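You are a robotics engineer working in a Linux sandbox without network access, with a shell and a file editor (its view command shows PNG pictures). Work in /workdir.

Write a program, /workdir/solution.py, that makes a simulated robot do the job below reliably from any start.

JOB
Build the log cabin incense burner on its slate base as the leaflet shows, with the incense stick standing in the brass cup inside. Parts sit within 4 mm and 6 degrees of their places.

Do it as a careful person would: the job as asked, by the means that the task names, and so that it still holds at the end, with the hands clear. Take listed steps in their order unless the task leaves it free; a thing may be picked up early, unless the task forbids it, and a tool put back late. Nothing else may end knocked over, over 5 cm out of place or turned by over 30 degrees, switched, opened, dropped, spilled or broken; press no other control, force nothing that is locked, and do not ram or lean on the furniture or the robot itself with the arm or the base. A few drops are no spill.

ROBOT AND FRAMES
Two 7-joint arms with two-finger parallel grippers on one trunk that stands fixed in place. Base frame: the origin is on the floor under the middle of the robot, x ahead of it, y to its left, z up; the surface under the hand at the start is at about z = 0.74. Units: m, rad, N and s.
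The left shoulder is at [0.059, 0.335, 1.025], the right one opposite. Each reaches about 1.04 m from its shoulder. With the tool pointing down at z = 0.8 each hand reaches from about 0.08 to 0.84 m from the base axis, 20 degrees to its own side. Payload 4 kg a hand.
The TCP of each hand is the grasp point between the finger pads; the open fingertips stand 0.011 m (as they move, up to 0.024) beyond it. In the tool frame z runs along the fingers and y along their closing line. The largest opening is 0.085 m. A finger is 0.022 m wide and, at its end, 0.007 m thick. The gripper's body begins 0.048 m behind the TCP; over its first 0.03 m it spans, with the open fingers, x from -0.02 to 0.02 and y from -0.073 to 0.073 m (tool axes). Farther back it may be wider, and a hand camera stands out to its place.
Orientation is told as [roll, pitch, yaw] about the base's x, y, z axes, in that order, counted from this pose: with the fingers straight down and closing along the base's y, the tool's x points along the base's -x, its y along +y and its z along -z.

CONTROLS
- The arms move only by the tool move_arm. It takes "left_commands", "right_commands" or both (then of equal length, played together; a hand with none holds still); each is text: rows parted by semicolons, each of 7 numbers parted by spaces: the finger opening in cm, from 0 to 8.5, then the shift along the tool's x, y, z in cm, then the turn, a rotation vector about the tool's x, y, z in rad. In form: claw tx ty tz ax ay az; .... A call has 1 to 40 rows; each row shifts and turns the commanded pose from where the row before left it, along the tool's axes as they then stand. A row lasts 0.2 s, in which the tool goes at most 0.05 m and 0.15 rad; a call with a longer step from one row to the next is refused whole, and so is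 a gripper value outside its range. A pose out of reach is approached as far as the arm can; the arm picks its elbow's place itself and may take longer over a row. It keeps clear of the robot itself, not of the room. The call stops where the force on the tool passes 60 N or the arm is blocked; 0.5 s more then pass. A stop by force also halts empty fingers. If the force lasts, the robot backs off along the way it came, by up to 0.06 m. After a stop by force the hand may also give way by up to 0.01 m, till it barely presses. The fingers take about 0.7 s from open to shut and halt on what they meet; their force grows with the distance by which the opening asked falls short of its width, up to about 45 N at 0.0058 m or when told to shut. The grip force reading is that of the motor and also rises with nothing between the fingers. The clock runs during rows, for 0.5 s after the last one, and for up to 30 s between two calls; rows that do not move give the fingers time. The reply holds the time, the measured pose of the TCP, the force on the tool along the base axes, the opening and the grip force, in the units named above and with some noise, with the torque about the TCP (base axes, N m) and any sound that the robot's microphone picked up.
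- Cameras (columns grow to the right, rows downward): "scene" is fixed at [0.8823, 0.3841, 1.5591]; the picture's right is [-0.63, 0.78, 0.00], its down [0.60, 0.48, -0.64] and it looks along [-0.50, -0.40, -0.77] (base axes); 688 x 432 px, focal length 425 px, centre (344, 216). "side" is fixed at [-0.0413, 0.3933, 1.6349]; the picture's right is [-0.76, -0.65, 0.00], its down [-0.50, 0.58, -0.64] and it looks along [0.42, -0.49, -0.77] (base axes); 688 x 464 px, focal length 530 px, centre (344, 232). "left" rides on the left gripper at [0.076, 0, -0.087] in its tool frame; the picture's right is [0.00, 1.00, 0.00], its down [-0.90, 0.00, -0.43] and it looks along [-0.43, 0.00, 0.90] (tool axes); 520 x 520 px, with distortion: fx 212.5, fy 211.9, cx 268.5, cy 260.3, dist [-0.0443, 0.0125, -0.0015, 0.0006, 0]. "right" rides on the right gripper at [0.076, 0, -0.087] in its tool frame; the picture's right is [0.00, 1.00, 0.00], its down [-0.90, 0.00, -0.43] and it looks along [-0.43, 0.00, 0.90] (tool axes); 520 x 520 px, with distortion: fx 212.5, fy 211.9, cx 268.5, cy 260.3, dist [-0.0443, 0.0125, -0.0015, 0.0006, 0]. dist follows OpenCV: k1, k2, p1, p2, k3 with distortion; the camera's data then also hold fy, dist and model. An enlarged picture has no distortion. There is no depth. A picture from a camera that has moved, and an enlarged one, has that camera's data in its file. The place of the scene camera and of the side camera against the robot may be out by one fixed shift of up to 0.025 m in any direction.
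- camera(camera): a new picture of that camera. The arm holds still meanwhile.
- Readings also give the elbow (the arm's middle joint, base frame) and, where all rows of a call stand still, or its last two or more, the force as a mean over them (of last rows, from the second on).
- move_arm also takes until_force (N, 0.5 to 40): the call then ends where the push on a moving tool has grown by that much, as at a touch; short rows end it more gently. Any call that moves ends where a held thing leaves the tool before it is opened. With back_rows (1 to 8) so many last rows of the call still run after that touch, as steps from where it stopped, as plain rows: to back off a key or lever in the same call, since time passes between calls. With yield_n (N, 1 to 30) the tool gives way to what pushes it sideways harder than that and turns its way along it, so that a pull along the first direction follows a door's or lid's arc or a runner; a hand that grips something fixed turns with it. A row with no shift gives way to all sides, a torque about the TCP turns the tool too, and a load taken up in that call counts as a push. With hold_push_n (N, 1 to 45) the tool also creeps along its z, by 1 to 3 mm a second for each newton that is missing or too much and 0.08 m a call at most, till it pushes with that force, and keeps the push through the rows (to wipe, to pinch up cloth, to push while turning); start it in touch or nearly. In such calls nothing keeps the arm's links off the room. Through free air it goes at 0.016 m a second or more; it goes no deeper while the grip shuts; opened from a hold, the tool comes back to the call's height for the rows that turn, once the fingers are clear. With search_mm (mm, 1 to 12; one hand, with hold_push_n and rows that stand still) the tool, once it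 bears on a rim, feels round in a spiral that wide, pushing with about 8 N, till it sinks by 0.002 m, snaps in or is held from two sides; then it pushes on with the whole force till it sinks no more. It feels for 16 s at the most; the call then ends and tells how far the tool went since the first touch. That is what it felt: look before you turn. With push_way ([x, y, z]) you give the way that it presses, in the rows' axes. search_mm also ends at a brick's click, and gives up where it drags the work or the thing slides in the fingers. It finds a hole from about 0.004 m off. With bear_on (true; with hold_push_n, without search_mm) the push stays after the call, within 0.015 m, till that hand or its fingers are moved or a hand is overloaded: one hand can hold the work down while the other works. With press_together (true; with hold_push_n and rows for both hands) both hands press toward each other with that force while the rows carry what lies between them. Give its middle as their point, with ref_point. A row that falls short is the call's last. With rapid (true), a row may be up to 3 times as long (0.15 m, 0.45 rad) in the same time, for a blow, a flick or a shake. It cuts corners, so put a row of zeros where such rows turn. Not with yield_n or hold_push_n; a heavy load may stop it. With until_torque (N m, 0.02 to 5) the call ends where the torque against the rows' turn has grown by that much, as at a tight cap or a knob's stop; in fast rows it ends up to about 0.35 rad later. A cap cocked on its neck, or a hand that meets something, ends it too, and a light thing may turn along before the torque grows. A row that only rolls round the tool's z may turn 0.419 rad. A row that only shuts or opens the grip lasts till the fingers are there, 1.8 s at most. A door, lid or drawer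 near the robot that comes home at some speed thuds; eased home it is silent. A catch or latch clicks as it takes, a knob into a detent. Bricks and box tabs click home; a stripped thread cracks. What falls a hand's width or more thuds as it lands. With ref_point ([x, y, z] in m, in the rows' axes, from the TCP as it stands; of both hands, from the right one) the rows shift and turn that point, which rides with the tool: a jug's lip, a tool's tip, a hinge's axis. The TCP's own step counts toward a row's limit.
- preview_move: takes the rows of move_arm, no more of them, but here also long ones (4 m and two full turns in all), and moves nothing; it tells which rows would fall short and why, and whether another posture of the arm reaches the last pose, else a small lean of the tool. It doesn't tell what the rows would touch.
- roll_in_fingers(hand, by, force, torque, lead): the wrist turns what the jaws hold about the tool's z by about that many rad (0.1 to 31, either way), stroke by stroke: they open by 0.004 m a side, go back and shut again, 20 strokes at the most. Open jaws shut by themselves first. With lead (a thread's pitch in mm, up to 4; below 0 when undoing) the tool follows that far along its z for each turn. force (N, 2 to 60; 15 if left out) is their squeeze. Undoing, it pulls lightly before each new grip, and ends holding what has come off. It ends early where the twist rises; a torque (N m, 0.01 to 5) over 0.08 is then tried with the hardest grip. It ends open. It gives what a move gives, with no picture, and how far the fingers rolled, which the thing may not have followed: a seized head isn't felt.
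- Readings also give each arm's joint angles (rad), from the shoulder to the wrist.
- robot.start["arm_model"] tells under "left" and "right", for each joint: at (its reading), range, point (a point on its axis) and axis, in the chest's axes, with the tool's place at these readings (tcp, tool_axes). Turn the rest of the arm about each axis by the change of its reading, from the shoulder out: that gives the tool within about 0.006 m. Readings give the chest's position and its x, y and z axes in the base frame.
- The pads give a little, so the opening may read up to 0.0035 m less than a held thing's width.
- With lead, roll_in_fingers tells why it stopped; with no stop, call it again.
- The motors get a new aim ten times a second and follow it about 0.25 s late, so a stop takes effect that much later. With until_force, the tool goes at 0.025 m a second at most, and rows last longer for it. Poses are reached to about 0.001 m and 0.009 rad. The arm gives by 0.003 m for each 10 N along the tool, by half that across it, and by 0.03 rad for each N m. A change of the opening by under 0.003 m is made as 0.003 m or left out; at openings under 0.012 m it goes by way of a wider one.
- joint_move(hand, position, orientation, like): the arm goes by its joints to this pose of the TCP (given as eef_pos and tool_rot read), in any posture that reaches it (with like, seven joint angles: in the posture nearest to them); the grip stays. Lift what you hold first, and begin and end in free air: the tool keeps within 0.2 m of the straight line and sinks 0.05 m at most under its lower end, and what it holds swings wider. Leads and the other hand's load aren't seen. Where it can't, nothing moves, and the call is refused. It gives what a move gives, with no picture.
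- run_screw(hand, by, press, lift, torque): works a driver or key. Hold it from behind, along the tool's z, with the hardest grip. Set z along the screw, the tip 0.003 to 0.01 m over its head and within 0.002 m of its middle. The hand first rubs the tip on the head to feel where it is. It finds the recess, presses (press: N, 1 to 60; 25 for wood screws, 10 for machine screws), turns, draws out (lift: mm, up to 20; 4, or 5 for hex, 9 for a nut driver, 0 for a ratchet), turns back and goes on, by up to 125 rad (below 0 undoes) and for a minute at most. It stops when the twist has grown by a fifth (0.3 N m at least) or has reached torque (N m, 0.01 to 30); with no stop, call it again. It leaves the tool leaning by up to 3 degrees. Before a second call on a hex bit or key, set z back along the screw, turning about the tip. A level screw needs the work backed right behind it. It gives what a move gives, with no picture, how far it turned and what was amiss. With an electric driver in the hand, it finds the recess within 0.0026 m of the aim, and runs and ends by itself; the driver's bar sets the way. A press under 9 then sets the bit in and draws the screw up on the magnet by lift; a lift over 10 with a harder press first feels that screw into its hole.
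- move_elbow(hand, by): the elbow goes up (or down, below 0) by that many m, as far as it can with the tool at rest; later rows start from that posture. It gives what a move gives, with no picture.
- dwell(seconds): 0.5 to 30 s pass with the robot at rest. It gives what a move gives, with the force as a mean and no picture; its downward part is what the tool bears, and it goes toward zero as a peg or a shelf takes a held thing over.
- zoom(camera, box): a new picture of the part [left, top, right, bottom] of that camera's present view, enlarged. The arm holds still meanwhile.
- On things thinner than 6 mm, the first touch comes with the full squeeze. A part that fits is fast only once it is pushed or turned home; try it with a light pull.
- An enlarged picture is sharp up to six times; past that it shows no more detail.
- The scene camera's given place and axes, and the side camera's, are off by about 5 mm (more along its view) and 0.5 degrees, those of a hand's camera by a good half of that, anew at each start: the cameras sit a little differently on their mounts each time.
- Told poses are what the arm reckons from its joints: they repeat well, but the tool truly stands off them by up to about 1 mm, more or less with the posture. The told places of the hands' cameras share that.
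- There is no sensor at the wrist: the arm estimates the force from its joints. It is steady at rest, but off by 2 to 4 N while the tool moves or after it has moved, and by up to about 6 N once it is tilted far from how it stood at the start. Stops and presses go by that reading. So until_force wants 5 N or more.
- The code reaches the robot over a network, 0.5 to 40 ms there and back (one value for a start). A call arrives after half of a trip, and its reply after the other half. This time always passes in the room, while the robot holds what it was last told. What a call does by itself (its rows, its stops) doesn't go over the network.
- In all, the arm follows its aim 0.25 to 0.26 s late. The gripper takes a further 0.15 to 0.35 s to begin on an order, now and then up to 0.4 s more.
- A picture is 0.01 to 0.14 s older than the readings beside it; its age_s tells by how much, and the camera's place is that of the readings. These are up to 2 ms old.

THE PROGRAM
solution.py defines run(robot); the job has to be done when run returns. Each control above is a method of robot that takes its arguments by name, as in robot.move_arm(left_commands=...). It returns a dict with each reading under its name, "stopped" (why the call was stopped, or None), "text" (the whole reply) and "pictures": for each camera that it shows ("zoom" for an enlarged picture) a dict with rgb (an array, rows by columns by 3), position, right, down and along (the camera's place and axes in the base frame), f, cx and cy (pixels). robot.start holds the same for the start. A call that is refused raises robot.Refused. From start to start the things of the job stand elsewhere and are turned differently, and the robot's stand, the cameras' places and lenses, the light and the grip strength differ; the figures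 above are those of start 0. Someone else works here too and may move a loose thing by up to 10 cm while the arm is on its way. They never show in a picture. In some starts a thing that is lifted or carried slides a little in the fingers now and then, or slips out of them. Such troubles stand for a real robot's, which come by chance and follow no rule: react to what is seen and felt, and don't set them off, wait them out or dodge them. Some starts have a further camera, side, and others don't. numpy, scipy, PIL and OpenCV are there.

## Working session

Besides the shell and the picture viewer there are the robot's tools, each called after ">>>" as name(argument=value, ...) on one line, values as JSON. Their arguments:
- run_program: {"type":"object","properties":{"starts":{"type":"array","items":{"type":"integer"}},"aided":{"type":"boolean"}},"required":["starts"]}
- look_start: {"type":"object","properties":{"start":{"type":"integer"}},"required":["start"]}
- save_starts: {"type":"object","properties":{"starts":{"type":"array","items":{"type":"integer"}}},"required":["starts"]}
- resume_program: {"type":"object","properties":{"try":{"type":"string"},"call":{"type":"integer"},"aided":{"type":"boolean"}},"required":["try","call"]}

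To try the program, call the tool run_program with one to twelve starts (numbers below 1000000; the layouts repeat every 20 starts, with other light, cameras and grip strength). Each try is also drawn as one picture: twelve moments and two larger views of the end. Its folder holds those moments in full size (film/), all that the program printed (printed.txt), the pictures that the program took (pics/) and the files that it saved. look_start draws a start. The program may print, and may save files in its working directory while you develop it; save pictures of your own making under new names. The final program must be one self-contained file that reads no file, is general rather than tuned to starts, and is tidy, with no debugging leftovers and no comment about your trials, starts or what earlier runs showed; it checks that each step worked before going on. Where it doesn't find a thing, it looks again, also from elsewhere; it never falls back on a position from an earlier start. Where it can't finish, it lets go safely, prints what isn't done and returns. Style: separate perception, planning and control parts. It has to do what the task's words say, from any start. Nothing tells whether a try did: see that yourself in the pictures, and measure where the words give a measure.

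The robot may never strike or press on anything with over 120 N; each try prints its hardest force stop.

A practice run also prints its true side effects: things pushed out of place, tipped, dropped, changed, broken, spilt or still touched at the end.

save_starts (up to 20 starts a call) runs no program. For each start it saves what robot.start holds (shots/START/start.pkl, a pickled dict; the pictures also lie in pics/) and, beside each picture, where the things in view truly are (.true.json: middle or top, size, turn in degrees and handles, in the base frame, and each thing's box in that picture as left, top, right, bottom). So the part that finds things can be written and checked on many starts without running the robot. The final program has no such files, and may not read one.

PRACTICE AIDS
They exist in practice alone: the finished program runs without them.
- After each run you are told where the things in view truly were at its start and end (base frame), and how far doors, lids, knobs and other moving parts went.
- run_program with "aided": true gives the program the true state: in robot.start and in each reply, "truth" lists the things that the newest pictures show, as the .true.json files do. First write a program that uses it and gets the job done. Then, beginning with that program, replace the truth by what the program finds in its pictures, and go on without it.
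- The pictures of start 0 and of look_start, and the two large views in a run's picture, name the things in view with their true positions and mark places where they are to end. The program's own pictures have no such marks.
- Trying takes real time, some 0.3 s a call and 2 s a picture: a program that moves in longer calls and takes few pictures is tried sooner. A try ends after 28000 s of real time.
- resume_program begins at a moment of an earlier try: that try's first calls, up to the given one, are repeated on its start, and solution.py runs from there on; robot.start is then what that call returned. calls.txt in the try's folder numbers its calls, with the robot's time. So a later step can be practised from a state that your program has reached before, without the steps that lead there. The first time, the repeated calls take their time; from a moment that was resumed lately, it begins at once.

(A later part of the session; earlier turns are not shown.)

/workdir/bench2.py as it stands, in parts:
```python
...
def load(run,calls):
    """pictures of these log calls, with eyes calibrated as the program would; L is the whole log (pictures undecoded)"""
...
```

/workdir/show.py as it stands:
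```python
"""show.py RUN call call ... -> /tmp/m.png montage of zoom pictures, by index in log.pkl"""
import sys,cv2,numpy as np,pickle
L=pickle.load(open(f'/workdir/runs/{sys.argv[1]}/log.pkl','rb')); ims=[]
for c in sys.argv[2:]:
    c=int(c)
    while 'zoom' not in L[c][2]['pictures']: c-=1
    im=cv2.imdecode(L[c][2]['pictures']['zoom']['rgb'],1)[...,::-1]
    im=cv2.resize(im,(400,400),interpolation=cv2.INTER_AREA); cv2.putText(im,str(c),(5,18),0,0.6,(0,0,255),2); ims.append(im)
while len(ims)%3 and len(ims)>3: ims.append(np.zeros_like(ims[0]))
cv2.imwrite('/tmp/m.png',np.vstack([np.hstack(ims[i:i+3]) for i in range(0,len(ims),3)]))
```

View /tmp/m.png

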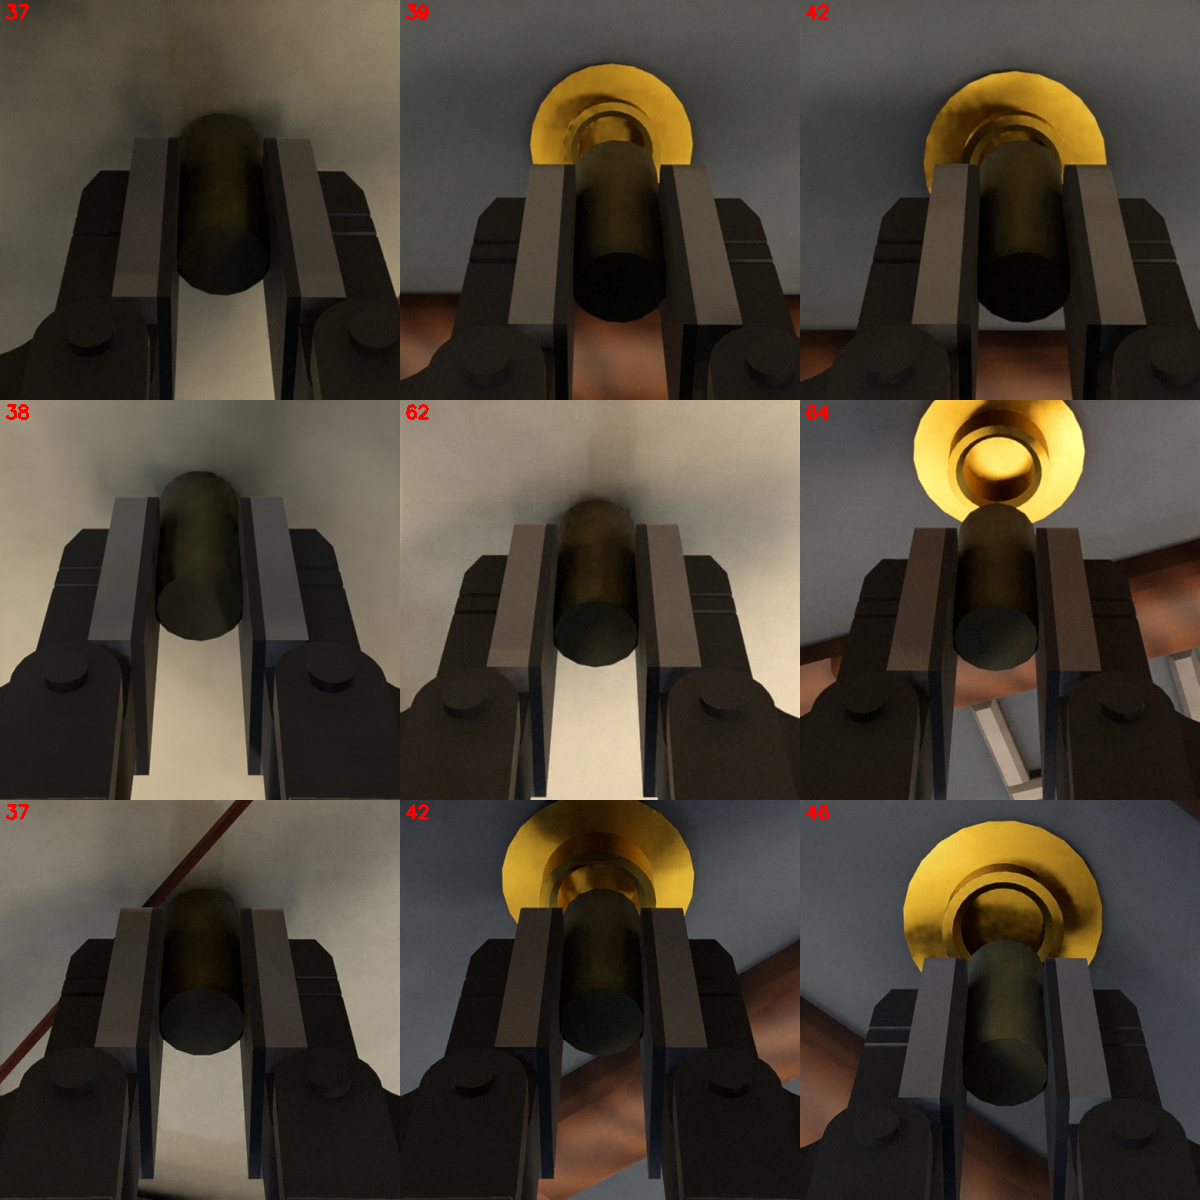

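```bash
cd /workdir && export OMP_NUM_THREADS=1 && sed -n '/#37 /,/#38 /p' runs/022_start43/trace.txt | head -9 | cut -c1-130; python3 - <<'E'
import pickle,numpy as np
L=pickle.load(open('runs/022_start59/log.pkl','rb'))
for i in range(390,398):
    n,k,r=L[i]; print(i,n,{a:(b[:200] if isinstance(b,str) else b) for a,b in k.items()})
    if n=='move_arm': print('    ',r['time_s'],r['right_eef_pos'],r['right_tool_rot'],r['right_finger_gap'],r['right_grasp_force'],r['right_ft_force'],r['stopped'],[l for l in r['text'].split('\n') if 'sound' in l or 'hear' in l], r['right_joint angles'])
    for t in r.get('truth') or []:
        if 'roof' in t['name'] or 'gable' in t['name']: print('       ',t['name'],t['centre'],t['yaw'],t['tilt'])
E
python3 show.py 022_start59 379 392 396
```

```text
  79.3 #37    fit sight_load incense stick s0.56 n64 d [-0.5 0.0 -0.4] [-0.1 0.4 0.0]
  79.3 #37    fit sight_load incense stick s0.57 n64 d [-0.3 0.0 -0.7] [-0.1 0.2 -0.0]
  79.3 #37    fit fit_with_ret incense stick s0.56 n63 d [-0.8 0.0 -0.0] [-0.2 0.8 0.1]
  84.5 #39    fit sight_load incense stick s0.58 n50 d [0.3 -0.2 -0.1] [0.2 -0.5 -0.0]
  84.5 #39    fit sight_load incense stick s0.57 n51 d [0.5 -0.3 -1.4] [0.2 -0.7 -0.0]
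  84.5 #39    fit fit_with_ret incense stick s0.60 n45 d [2.8 -0.3 -11.3] [1.1 -4.3 0.4]
  84.5 #40    fit sight_cabin slate base s0.99 n305 d [0.3 -0.2 -0.2] [-0.0 -0.1 -0.1]
  86.2 #42    fit sight_load incense stick s0.56 n48 d [0.1 0.1 -0.1] [0.0 -0.3 0.0]
  86.2 #42    fit sight_load incense stick s0.56 n49 d [0.4 0.0 -1.5] [-0.0 -0.5 0.0]
390 move_arm {'right_commands': '2.6000 0.0056 -0.0090 1.8232 -0.0006 0.0011 -0.0002;2.6000 0.0037 -0.0100 1.8232 -0.0006 0.0011 -0.0002;2.6000 0.0017 -0.0111 1.8232 -0.0006 0.0011 -0.0002;2.6000 -0.0019 -0.0044 1.0000 0.0000 0.0000 '}
     614.5 [0.6184, -0.0348, 0.9187] [-0.004, 0.002, 1.527] 0.0319 20.9 [0.2, 1.0, -0.4] None [] [0.78, 0.949, 0.791, 0.929, -0.618, 1.457, -1.785]
        cabin gable [0.614, -0.104, 0.84] -3.0 0
        cabin gable [0.621, 0.036, 0.84] -3.0 0
        cabin roof [0.618, -0.035, 0.884] -93.0 1
391 zoom {'camera': 'right', 'box': [70, 38, 467, 435]}
        cabin gable [0.614, -0.104, 0.84] -3.0 0
        cabin gable [0.621, 0.036, 0.84] -3.0 0
        cabin roof [0.618, -0.035, 0.884] -93.0 1
392 zoom {'camera': 'right', 'box': [156, 84, 406, 334]}
        cabin gable [0.614, -0.104, 0.84] -3.0 0
        cabin gable [0.621, 0.036, 0.84] -3.0 0
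        cabin roof [0.619, -0.035, 0.884] -93.0 1
393 move_arm {'right_commands': '2.6000 -0.0545 0.0507 0.3039 -0.0016 0.0033 -0.0012;2.6000 -0.0035 -0.0087 1.9500 0.0000 0.0000 0.0000;2.6000 0.0000 0.0000 0.0000 0.0000 0.0000 0.0000', 'until_force': 8.0}
     616.4 [0.6177, -0.0341, 0.896] [-0.003, 0.012, 1.527] 0.0319 20.8 [-1.0, 0.2, 0.9] None [] [0.791, 0.972, 0.784, 0.96, -0.62, 1.412, -1.78]
        cabin gable [0.614, -0.104, 0.84] -3.0 0
        cabin gable [0.622, 0.036, 0.84] -3.0 0
        cabin roof [0.618, -0.035, 0.862] -93.0 1
394 move_arm {'right_commands': '4.0000 0.0000 0.0000 0.0000 0.0000 0.0000 0.0000'}
     617.5 [0.618, -0.0344, 0.8962] [-0.003, 0.012, 1.527] 0.0409 0.0 [-0.6, 0.3, 1.8] None [] [0.789, 0.972, 0.784, 0.958, -0.618, 1.414, -1.78]
        cabin gable [0.614, -0.104, 0.84] -3.0 0
        cabin gable [0.622, 0.036, 0.84] -3.0 0
        cabin roof [0.618, -0.035, 0.861] -93.0 0
395 move_arm {'right_commands': '4.0000 0.0180 0.0000 -1.4999 0.0000 0.0000 0.0000;4.0000 0.0300 0.0000 -2.4998 0.0000 0.0000 0.0000;4.0000 0.0360 -0.0000 -2.9998 0.0000 0.0000 0.0000;4.0000 0.0000 0.0000 0.0000 0.0000 0.0000 0.0000;'}
     619.0 [0.6183, -0.0347, 0.9666] [-0.005, 0.012, 1.527] 0.0403 0.0 [-0.9, 1.1, 1.4] None [] [0.761, 0.927, 0.815, 0.808, -0.607, 1.588, -1.822]
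        cabin gable [0.614, -0.104, 0.84] -3.0 0
        cabin gable [0.622, 0.036, 0.84] -3.0 0
        cabin roof [0.618, -0.035, 0.861] -93.0 0
396 zoom {'camera': 'right', 'box': [176, 102, 383, 309]}
        cabin gable [0.614, -0.104, 0.84] -3.0 0
        cabin gable [0.622, 0.036, 0.84] -3.0 0
        cabin roof [0.618, -0.035, 0.861] -93.0 0
397 move_arm {'right_commands': '4.0000 0.0183 0.0000 -1.4999 0.0000 0.0000 0.0000;4.0000 0.0305 0.0000 -2.4998 0.0000 0.0000 0.0000;4.0000 0.0366 -0.0000 -2.9998 0.0000 0.0000 0.0000'}
     620.4 [0.6172, -0.0347, 1.0362] [-0.005, 0.012, 1.527] 0.0403 0.0 [0.5, 1.0, 1.1] None [] [0.691, 0.909, 0.799, 0.571, -0.604, 1.792, -1.895]
        cabin gable [0.614, -0.104, 0.84] -3.0 0
        cabin gable [0.622, 0.036, 0.84] -3.0 0
        cabin roof [0.618, -0.035, 0.861] -93.0 0
```

View /tmp/m.png

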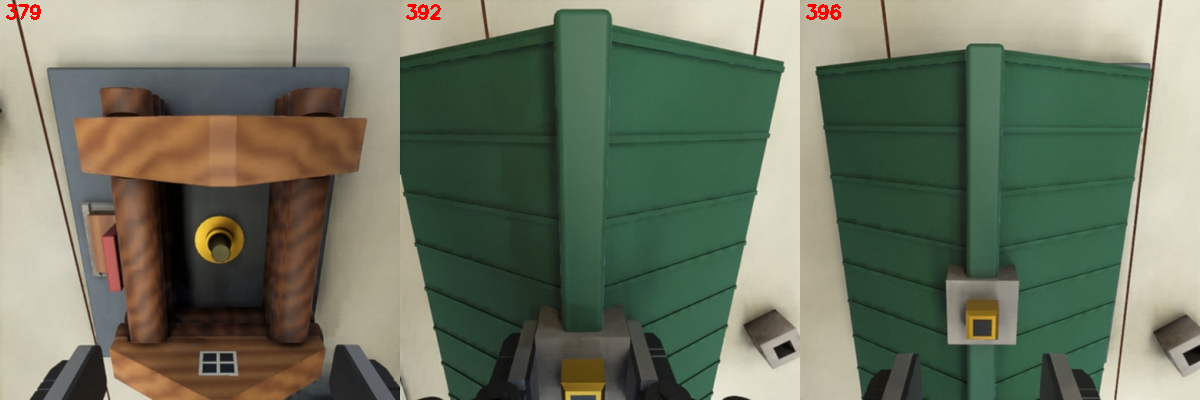

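```bash
cd /workdir && export OMP_NUM_THREADS=1 && sed -n '/#396 /,/#411 INSPECT/p' runs/022_start59/trace.txt | cut -c1-170; python3 - <<'E'
import pickle,numpy as np
L=pickle.load(open('runs/022_start59/log.pkl','rb'))
for i in range(397,418):
    n,k,r=L[i]
    print(i,n,*([r['time_s'],r['right_eef_pos'],r['right_tool_rot'],r['right_finger_gap'],r['stopped'],[l for l in r['text'].split('\n') if 'sound' in l or 'hear' in l]] if n=='move_arm' else []),[(t['centre'],t['tilt']) for t in r.get('truth') or [] if 'roof' in t['name']])
E
python3 show.py 022_start59 399 401 403 405 407 409 411 413
```

```text
 619.0 #396    fit sight_cabin slate base s0.19 n66 d [0.3 -0.9 -0.0] [0.0 -0.0 -0.4]
 619.0 #396 TROUBLE the cabin is not where it was [619 -34 741] 12.0s after grasp []
 620.4 #397 REVIEW [619 -34]
 630.9 #405    fit fitted slate base s0.13 n737 d [0.3 1.1 0.0] [-0.0 0.0 0.3]
 630.9 #405    MOVED doorway 1.00 [538 -30 785] rNone up[0.00 0.01 1.00];
 630.9 #405    MOVED gable 1.00 [621 36 840] rNone up[0.01 -0.00 1.00];
 630.9 #405    MOVED gable 1.00 [615 -103 841] rNone up[0.01 -0.00 1.00];
 630.9 #405    MOVED incense stick 1.00 [618 -34 774] rNone up[0.00 0.01 1.00];
 630.9 #405    stray 4s roof -> roof 0.91 [617 -34 861] rNone up[-0.00 0.00 1.00];
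 642.6 #411    stray 4s roof -> roof 0.21 [632 -51 801] rNone up[0.36 0.11 -0.93];
 642.6 #411    explain roof 0.32 [618 -33 862] rNone up[0.00 0.01 1.00];
 642.6 #411 INSPECT 5s False roof 0.32 [618 -33 862] rNone up[0.00 0.01 1.00]; TRUE cabin [712 -81 836] y-93.0 t50
397 move_arm 620.4 [0.6172, -0.0347, 1.0362] [-0.005, 0.012, 1.527] 0.0403 None [] [([0.618, -0.035, 0.861], 0)]
398 move_arm 625.3 [0.517, -0.0888, 0.9626] [0.0, -0.002, -2.649] 0.0851 None [] [([0.618, -0.035, 0.861], 0)]
399 zoom [([0.618, -0.035, 0.861], 0)]
400 move_arm 627.2 [0.5459, 0.0488, 0.9631] [0.0, 0.0, -2.473] 0.0851 None [] [([0.618, -0.035, 0.861], 0)]
401 zoom [([0.618, -0.035, 0.861], 0)]
402 move_arm 629.0 [0.6538, -0.0161, 0.963] [-0.003, -0.002, -2.651] 0.0851 None [] [([0.618, -0.035, 0.861], 0)]
403 zoom [([0.618, -0.035, 0.861], 0)]
404 move_arm 630.9 [0.6482, -0.1399, 0.963] [-0.004, 0.002, -2.812] 0.0851 None [] [([0.618, -0.035, 0.861], 0)]
405 zoom [([0.618, -0.035, 0.861], 0)]
406 move_arm 639.1 [0.5246, 0.0689, 0.8917] [0.003, -0.003, -2.435] 0.0851 None [] [([0.618, -0.035, 0.861], 0)]
407 zoom [([0.618, -0.035, 0.861], 0)]
408 move_arm 640.9 [0.5857, -0.0517, 0.8931] [-0.003, 0.002, -2.644] 0.0851 None [] [([0.625, -0.041, 0.863], 3)]
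409 zoom [([0.625, -0.041, 0.863], 3)]
410 move_arm 642.6 [0.6501, -0.1681, 0.8929] [0.002, 0.0, -2.864] 0.0851 None [] [([0.712, -0.081, 0.836], 50)]
411 zoom [([0.712, -0.081, 0.836], 50)]
412 move_arm 654.9 [0.4398, 0.0643, 0.8931] [0.003, 0.002, -2.335] 0.0851 None [] [([0.712, -0.081, 0.836], 50)]
413 zoom [([0.712, -0.081, 0.836], 50)]
414 move_arm 656.6 [0.5079, -0.0506, 0.8927] [-0.002, 0.0, -2.576] 0.0851 None [] [([0.712, -0.081, 0.836], 50)]
415 zoom [([0.712, -0.081, 0.836], 50)]
416 move_arm 658.4 [0.5803, -0.159, 0.8927] [0.0, -0.002, -2.814] 0.0851 None [] [([0.712, -0.081, 0.836], 50)]
417 zoom [([0.712, -0.081, 0.836], 50)]
```

View /tmp/m.png

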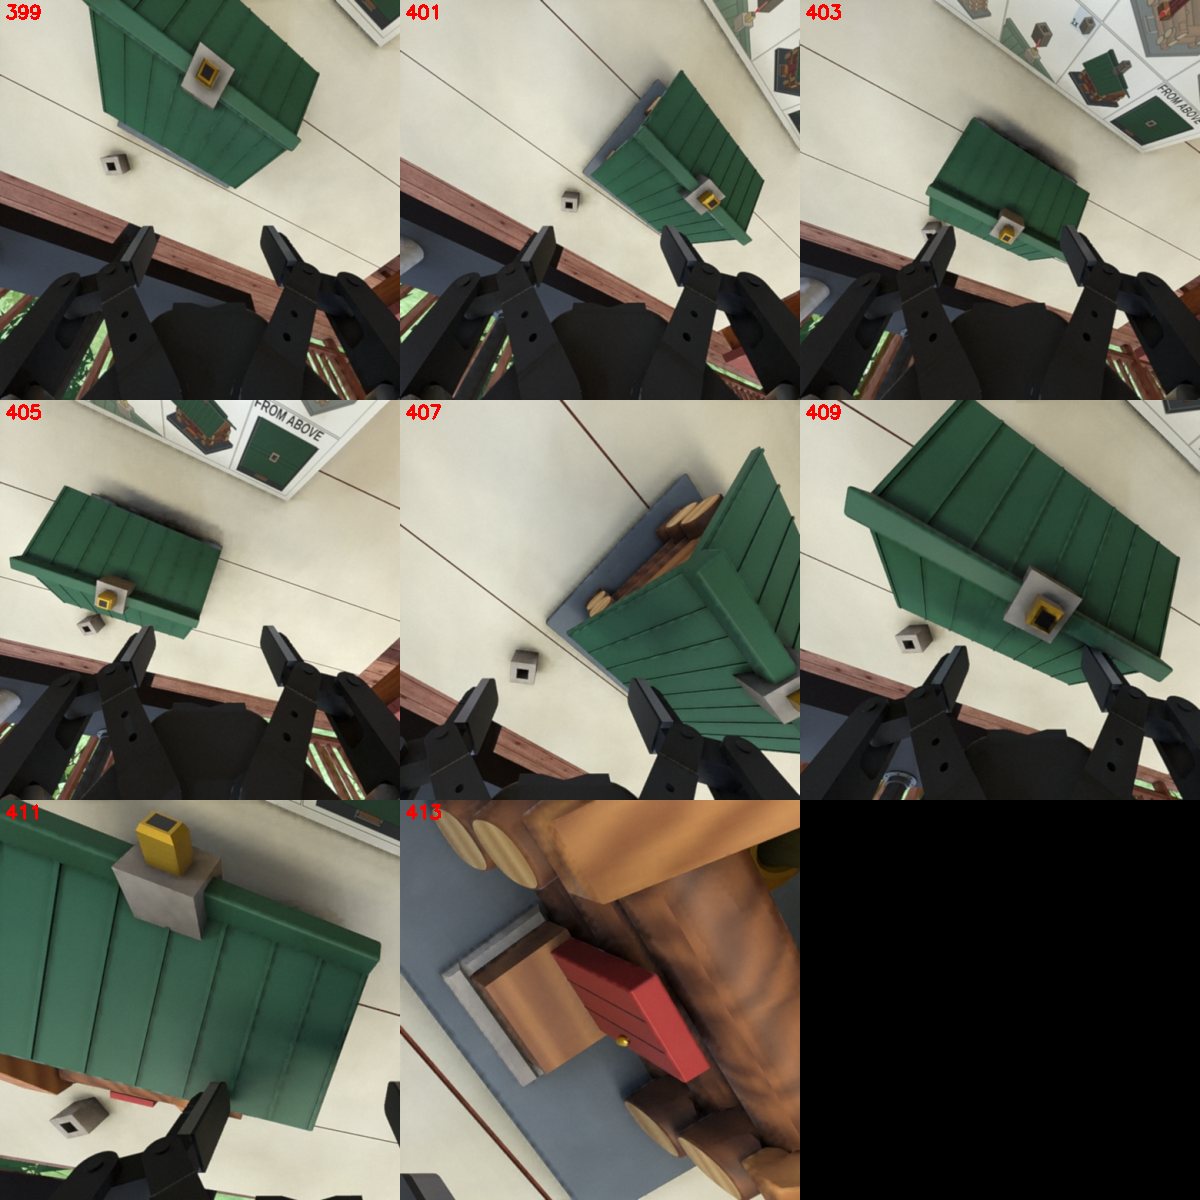

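```bash
cd /workdir && export OMP_NUM_THREADS=1 && grep "REVIEW\|stray.*roof\|fitted" runs/022_start59/trace.txt | sed -n '/REVIEW .619/,$p' | cut -c1-130 | head -30; python3 show.py 022_start59 431 433 435 437
```

```text
 563.2 #362 REVIEW [619 -35]
 571.5 #370    fit fitted slate base s0.78 n785 d [-0.3 0.2 -0.7] [-0.0 -0.0 0.1]
 620.4 #397 REVIEW [619 -34]
 630.9 #405    fit fitted slate base s0.13 n737 d [0.3 1.1 0.0] [-0.0 0.0 0.3]
 630.9 #405    stray 4s roof -> roof 0.91 [617 -34 861] rNone up[-0.00 0.00 1.00];
 642.6 #411    stray 4s roof -> roof 0.21 [632 -51 801] rNone up[0.36 0.11 -0.93];
 680.6 #429 REVIEW [620 0]
 690.4 #437    fit fitted slate base s0.47 n710 d [0.6 -0.6 -0.3] [0.1 0.1 0.2]
 690.4 #437    fit fitted slate base s0.04 n692 d [0.3 -9.5 0.0] [-0.0 0.0 -1.6]
 690.4 #437    fit fitted slate base s0.02 n701 d [3.1 -0.3 0.0] [0.0 -0.0 1.2]
 690.4 #437    fit fitted slate base s0.04 n520 d [-5.0 -3.9 -0.1] [-0.0 0.0 -3.0]
 690.4 #437    fit fitted slate base s0.05 n529 d [-3.6 2.6 0.1] [0.0 -0.0 -2.7]
 690.4 #437    fit fitted slate base s0.09 n583 d [4.3 0.3 0.2] [0.0 0.0 -3.9]
 690.4 #437    fit fitted slate base s0.05 n606 d [2.6 5.6 0.0] [0.0 -0.0 0.6]
 690.4 #437    fit fitted slate base s0.06 n603 d [5.5 -7.4 0.1] [-0.0 -0.0 3.7]
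 690.4 #437    fit fitted slate base s0.05 n423 d [4.3 0.9 0.1] [0.0 -0.0 -3.2]
 690.4 #437    stray 3s roof -> roof 0.23 [698 -100 826] rNone up[0.00 0.59 0.81];
 724.8 #455 REVIEW [620 -260]
 734.4 #463    stray 3s roof -> roof 0.23 [698 -90 817] rNone up[0.27 -0.82 0.51];
 734.4 #463 REVIEW [380 0]
 747.0 #471    stray 2s roof -> none
 755.8 #477 REVIEW [620 260]
 771.5 #486    stray 2s roof -> none
 771.5 #486 REVIEW [380 -260]
 786.8 #495    stray 1s roof -> none
 786.8 #495 REVIEW [380 260]
 799.8 #504    stray 1s roof -> none
 799.8 #504 REVIEW [620 -500]
 814.5 #513    stray 2s roof -> none
 814.5 #513 REVIEW [380 -500]
```

View /tmp/m.png

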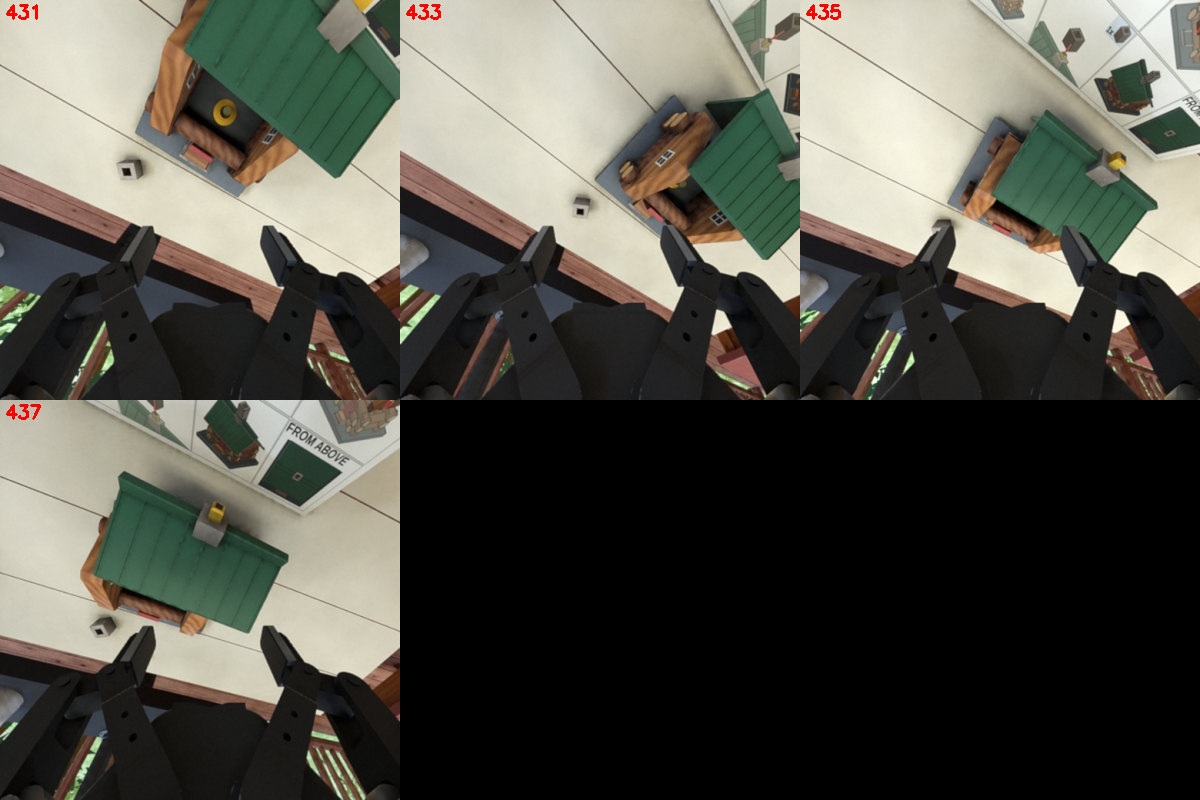

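```bash
cd /workdir && wc -l src/*.py && cat src/00_head.py src/05_materials.py src/10_geometry.py src/20_kit.py
```

```text
    13 src/00_head.py
     3 src/05_materials.py
   158 src/10_geometry.py
   163 src/20_kit.py
   155 src/30_pictures.py
   146 src/40_fit.py
   190 src/50_search.py
   137 src/52_strays.py
    77 src/60_reach.py
   114 src/62_scene.py
    99 src/64_grips.py
   202 src/66_plan.py
    41 src/68_paths.py
   169 src/70_control.py
   200 src/75_lookout.py
   248 src/80_job.py
  2115 total
"""Builds the log cabin incense burner on its slate base."""

import collections
import contextlib
import functools
import itertools

import cv2
import numpy as np
from scipy import ndimage
from scipy.spatial import ConvexHull
from scipy.spatial.transform import Rotation

TABLE, WOOD, SLATE, GREEN, RED, OLIVE, STONE, BRASS, BLACK, FLOOR = range(10)


# ---------------------------------------------------------------------------
# Geometry: poses and solids made of convex pieces
# ---------------------------------------------------------------------------

MM = 0.001
UP = np.array([0.0, 0.0, 1.0])


def pose(position=(0, 0, 0), rotation=None):
    T = np.eye(4)
    T[:3, 3] = position
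    if rotation is not None:
        T[:3, :3] = rotation
    return T


def turn(vector):
    return Rotation.from_rotvec(np.asarray(vector, float)).as_matrix()


def turn_vector(rotation):
    return Rotation.from_matrix(rotation).as_rotvec()


def about(axis, degrees):
    """A pure turn about the x, y or z axis."""
    return pose(rotation=turn(np.eye(3)["xyz".index(axis)] * np.radians(degrees)))


def inverse(T):
    return pose(-T[:3, :3].T @ T[:3, 3], T[:3, :3].T)


def apply(T, points):
    return np.asarray(points) @ T[:3, :3].T + T[:3, 3]


def shifted(T, shift):
    return pose(T[:3, 3] + shift, T[:3, :3])


def nudged(T, step):
    """T shifted by step[:3] and turned about its own origin by step[3:]."""
    return pose(T[:3, 3] + step[:3], turn(step[3:]) @ T[:3, :3])


def between(A, B, share):
    change = turn_vector(B[:3, :3] @ A[:3, :3].T)
    return nudged(A, share * np.r_[B[:3, 3] - A[:3, 3], change])


def distance(A, B):
    return float(np.linalg.norm(A[:3, 3] - B[:3, 3]))


def angle(A, B):
    return float(np.arccos(np.clip((np.sum(A[:3, :3] * B[:3, :3]) - 1) / 2, -1, 1)))


def wrap(a):
    return (a + np.pi) % (2 * np.pi) - np.pi


def unit(v):
    return v / np.maximum(np.linalg.norm(v, axis=-1, keepdims=True), 1e-12)


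class Convex:
    """The convex hull of some points (given in mm), with its faces and true edges."""

    def __init__(self, points, material):
        self.points = np.asarray(points, float) * MM
        self.material = material
        hull = ConvexHull(self.points)
        _, first = np.unique(np.round(hull.equations, 5) + 0.0, axis=0, return_index=True)
        self.planes = hull.equations[first]
        self.triangles = hull.simplices
        ends, faces = [], []
        for i, corners in enumerate(hull.simplices):
            for k, j in enumerate(hull.neighbors[i]):
                normals = hull.equations[[i, j], :3]
                if i < j and normals[0] @ normals[1] < 0.9998:
                    ends.append(np.delete(corners, k))
                    faces.append(normals)
        self.edge_ends = np.array(ends)
        self.edge_faces = np.array(faces)


class Solid:
    """A rigid thing: the union of convex pieces."""

    def __init__(self, pieces):
        self.pieces = pieces
        self.points = np.vstack([p.points for p in pieces])
        self.low, self.high = self.points.min(0), self.points.max(0)
        self.middle = (self.low + self.high) / 2
        self.radius = np.linalg.norm(self.points - self.middle, axis=1).max()
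        self.edges = np.vstack([p.points[p.edge_ends] for p in pieces])
        self.edge_faces = np.vstack([p.edge_faces for p in pieces])
        self.materials = np.array([p.material for p in pieces])
        most = max(len(p.planes) for p in pieces)
        self.planes = np.array([np.resize(p.planes, (most, 4)) for p in pieces])

    def cast(self, origin, rays):
        """Depth, face normal and material where rays from one origin first meet the solid."""
        depth = np.full(len(rays), np.inf)
        normal = np.zeros((len(rays), 3))
        material = np.full(len(rays), TABLE)
        bounds = (np.array([self.low, self.high]) - origin)[:, None] / np.where(rays == 0, 1e-9, rays)
        near = bounds.max(0).min(1) > np.maximum(bounds.min(0).max(1), 0)
        if not near.any():
            return depth, normal, material
        height = self.planes[..., :3] @ origin + self.planes[..., 3]
        slope = np.tensordot(rays[near], self.planes[..., :3], (1, 2))
        slope[np.abs(slope) < 1e-9] = 1e-9
        reach = -height / slope
        entries = np.where(slope < 0, reach, -np.inf)
        enter = entries.max(2)
        leave = np.where(slope > 0, reach, np.inf).min(2)
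        enter[(enter > leave) | (enter < 0)] = np.inf
        rows, piece = np.arange(len(enter)), enter.argmin(1)
        depth[near] = enter[rows, piece]
        normal[near] = self.planes[piece, entries[rows, piece].argmax(1), :3]
        material[near] = np.where(np.isfinite(depth[near]), self.materials[piece], TABLE)
        return depth, normal, material

    def clearance(self, points):
        """A lower bound of each point's distance from the solid; below zero inside it."""
        height = np.tensordot(points, self.planes[..., :3], (1, 2)) + self.planes[..., 3]
        return height.max(2).min(1)

    def skin(self, spacing):
        """Points that cover the surface about evenly."""
        points = []
        for piece in self.pieces:
            for a, b, c in piece.points[piece.triangles]:
                n = int(max(np.linalg.norm([b - a, c - a, c - b], axis=1)) / spacing) + 1
                i, j = np.triu_indices(n + 1)
                points.append(a + np.outer((j - i) / n, b - a) + np.outer(i / n, c - a))
        points = np.vstack(points)
        points = points[self.clearance(points) > -0.5 * MM]
        _, first = np.unique(np.round(points / spacing), axis=0, return_index=True)
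        return np.vstack([points[first], self.points[ConvexHull(self.points).vertices]])


def cast_all(bodies, origin, rays):
    """Casts rays at (solid, pose) pairs; also tells which of them each ray met (-1: none)."""
    depth = np.full(len(rays), np.inf)
    normal = np.zeros((len(rays), 3))
    material = np.full(len(rays), TABLE)
    which = np.full(len(rays), -1)
    for k, (solid, T) in enumerate(bodies):
        R = T[:3, :3]
        d, n, m = solid.cast((origin - T[:3, 3]) @ R, rays @ R)
        nearer = d < depth
        depth[nearer], material[nearer], which[nearer] = d[nearer], m[nearer], k
        normal[nearer] = n[nearer] @ R.T
    return depth, normal, material, which


# ---------------------------------------------------------------------------
# The kit and the hand: shapes in mm
# ---------------------------------------------------------------------------

TABLE_TOP = 0.74
SLATE_TOP = 16.0
COURSE = 13.0
EAVES = 75.0
SHORT_WALL, LONG_WALL = 70.0, 50.0


def box(xs, ys, zs):
    return list(itertools.product(xs, ys, zs))


def both(half):
    return -half, half


def ring(radius, z, sides=20):
    return [(radius * np.cos(a), radius * np.sin(a), z) for a in np.arange(sides) * 2 * np.pi / sides]


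def log_pieces(half_length, notch_at, middle=(0, 0, 0), floor=-13.0):
    """A log with a rounded square section and a chamfered notch above and below at each end."""
    def section(x, half_height=13.0, scale=1.0):
        a = np.arange(24) * np.pi / 12
        z = np.clip(13 * np.sign(np.sin(a)) * np.abs(np.sin(a)) ** 0.81, max(floor, -half_height), half_height)
        y = 13 * np.sign(np.round(np.cos(a), 6)) * np.maximum(1 - np.abs(z / 13) ** 2.47, 0) ** 0.405
        return np.c_[np.full(24, x), y * scale, z * scale] + middle

    inner, outer = notch_at - 13.6, notch_at + 13.6
    hulls = [[section(x, 6.9) for x in both(half_length - 1)],
             [section(x, 9.5) for x in both(inner)] + [section(x) for x in both(inner - 2.6)]]
    for s in (-1, 1):
        hulls.append([section(s * outer, 9.5), section(s * (outer + 2.6)),
                      section(s * (half_length - 0.8)), section(s * half_length, scale=0.94)])
    return [Convex(np.vstack(h), WOOD) for h in hulls]


def base_pieces():
    """The slate with the brass cup at its origin, the two half logs, and the kerb round the doorway's place."""
    pieces = [Convex(box(both(115), (-112, 84.6), (0, 14.8)) + box(both(114.3), (-111.3, 83.9), (SLATE_TOP,)), SLATE),
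              Convex(ring(15, 15) + ring(19.1, 19.2), BRASS),
              Convex(ring(10.8, 15) + ring(10.8, 26.8), BRASS),
              Convex(box(both(29.9), (-102.9, -96.7), (15, 19.4)) + box(both(28.4), (-101.4, -98.2), (20.9,)), STONE)]
    for s in (-1, 1):
        pieces += log_pieces(97, SHORT_WALL, (0, s * LONG_WALL, SLATE_TOP), floor=-1.0)
        pieces.append(Convex(box((s * 23.2, s * 29.9), (-98, -64.7), (15, 19.4))
                             + box((s * 24.7, s * 28.4), (-98, -66.2), (20.9,)), STONE))
    return pieces


def gable_pieces():
    y = both(13)
    pieces = [Convex(box(both(74), y, (6.5, 15)) + box(both(5.5), y, (63,)), WOOD),
              Convex(box(both(36.3), y, (2, 8)) + box(both(34.3), y, (0,)), WOOD)]
    for s in (-1, 1):
        pieces.append(Convex(box((s * 63.8, s * 74), y, (2, 8)) + box((s * 65.8, s * 74), y, (0,)), WOOD))
    return pieces


def roof_pieces():
    pieces = [Convex(box(both(105), both(7.3), (60, 73.8)), GREEN),
              Convex(box(both(16), both(16), (58.6, 78)) + box(both(16), both(16), (59,)), STONE),
              Convex(box(both(7), both(7), (77, 89.8)) + box(both(5.5), both(5.5), (92,)), BRASS)]
    for s in (-1, 1):
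        pieces.append(Convex(box(both(105), (s * 86,), (0, 6.1)) + box(both(105), (0,), (59, 66.2)), GREEN))
        pieces.append(Convex(box(both(16), (s * 16,), (52, 60)) + box(both(16), (s * 4,), (60,)), STONE))
    return pieces


def chimney_pieces():
    """A block with rounded edges, as four walls round its dark flue."""
    ball = np.vstack([ring(0.9 * np.cos(a), 0.9 * np.sin(a), 12) for a in np.radians(range(-90, 91, 30))])
    block = np.vstack([corner + ball for corner in np.array(box(both(15.1), both(15.1), (0.9, 33.1)))])
    wall = np.maximum(block, (-16, 7.6, 0))
    walls = [Convex(apply(about("z", heading), wall), STONE) for heading in range(0, 360, 90)]
    return [*walls, Convex(box(both(7.6), both(7.6), (0.2, 33.8)), BLACK)]


def doorway_pieces():
    return [Convex(box(both(22), both(15), (0.3, 15.4)), WOOD), Convex(box(both(18.9), (6.8, 14.9), (14, 56)), RED)]


def stick_pieces():
    return [Convex(ring(6.3, 0) + ring(7, 0.8) + ring(7, 29.2) + ring(6.3, 30), OLIVE)]


def leaflet_pieces():
    return [Convex(box(both(210), both(96), (0,)) + box(both(210), (56, 58), (265,)), STONE)]


class Kind:
    """A kind of thing: its shape, how many there are, the turns that leave it looking the same, and
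    the ways in which it can rest on the table (upright first, then toppled by these turns)."""

    def __init__(self, name, pieces, count=1, folds=1, flips=False, toppled=()):
        self.name, self.count, self.folds = name, count, folds
        self.solid = Solid(pieces)
        self.shape = [(self.solid, np.eye(4))]
        self.skin = self.solid.skin(0.015 if self.solid.radius > 0.2 else 0.006)
        self.hull = Solid([Convex(self.solid.points[ConvexHull(self.solid.points).vertices] / MM, TABLE)])
        turns = [np.eye(4), *(about(*way) for way in toppled)]
        self.rests = [shifted(T, -apply(T, self.hull.points)[:, 2].min() * UP) for T in turns]
        self.symmetries = [about("z", 360 * k / folds) for k in range(folds)]
        if flips:
            over = pose(self.solid.middle) @ about("x", 180) @ pose(-self.solid.middle)
            self.symmetries += [S @ over for S in self.symmetries]

    def mismatch(self, A, B):
        """How far any point of the thing has to move to get from one pose to the other."""
        points = apply(B, self.hull.points)
        return min(np.linalg.norm(apply(A @ S, self.hull.points) - points, axis=1).max() for S in self.symmetries)


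BASE = Kind("slate base", base_pieces())
STICK = Kind("incense stick", stick_pieces(), folds=20, flips=True, toppled=[("x", 90)])
SHORT_LOG = Kind("short log", log_pieces(77, LONG_WALL), count=4, folds=2, flips=True, toppled=[("x", 90), ("x", 45)])
LONG_LOG = Kind("long log", log_pieces(97, SHORT_WALL), count=4, folds=2, flips=True, toppled=[("x", 90), ("x", 45)])
DOORWAY = Kind("doorway", doorway_pieces(), toppled=[("x", -90), ("x", 118), ("y", 94), ("y", -94)])
GABLE = Kind("gable", gable_pieces(), count=2, folds=2, toppled=[("x", 90), ("y", 145)])
ROOF = Kind("roof", roof_pieces(), folds=2, toppled=[("x", 133)])
CHIMNEY = Kind("chimney", chimney_pieces(), folds=4, flips=True, toppled=[("x", 90)])
LEAFLET = Kind("leaflet", leaflet_pieces())
PARTS = (ROOF, GABLE, LONG_LOG, SHORT_LOG, DOORWAY, CHIMNEY, STICK)
LOGS = (SHORT_LOG, LONG_LOG)


def fingertip(gap):
    """How far the fingertips stand beyond the TCP at this opening: they swing on a link."""
    return 0.024 - 0.05715 + np.sqrt(0.05715 ** 2 - max(gap / 2 - 0.005, 0) ** 2)


@functools.cache
def hand_solid(gap_mm, with_camera=True):
    """The gripper and the wrist in the tool frame."""
    h, t = gap_mm / 2, fingertip(gap_mm * MM) / MM
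    hulls = [box(both(21), both(32), (-47,)) + box(both(21), both(40), (-62,)) + ring(40, -80, 8) + ring(42, -140, 8),
             ring(48, -140, 8) + ring(48, -350, 8)]
    for s in (-1, 1):
        def across(*ys):
            return [s * y for y in ys]
        hulls += [box(both(11), across(h, h + 7), (t, t - 38)) + box(both(7.5), across(h + 13.5), (t - 7, t - 38)),
                  box(both(13), across(h + 2, h + 14), (t - 36,)) + box(both(14), across(h + 1, h + 14), (t - 50,))
                  + box(both(14), across(h + 32), (t - 44, t - 58)),
                  box(both(19), across(h + 1, h + 14), (t - 48,)) + box(both(19), across(6, 20), (-82,)),
                  box(both(14), across(h + 22, h + 34), (t - 52,)) + box(both(14), across(36, h / 2 + 58), (-78, -92))]
    if with_camera:
        hulls += [box((58, 104), both(20), (-122, -72)) + box((35,), both(20), (-135, -110)),
                  box((40, 90), both(48), (-185, -148)), box((-60, -30), both(19), (-132, -86))]
    return Solid([Convex(points, BLACK) for points in hulls])


Hand = collections.namedtuple("Hand", "solid skin")


@functools.cache
def hand_kind(gap_mm):
    """A hand as a thing that is in the other hand's way."""
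    return Hand(hand_solid(gap_mm), hand_solid(gap_mm).skin(0.008))
```

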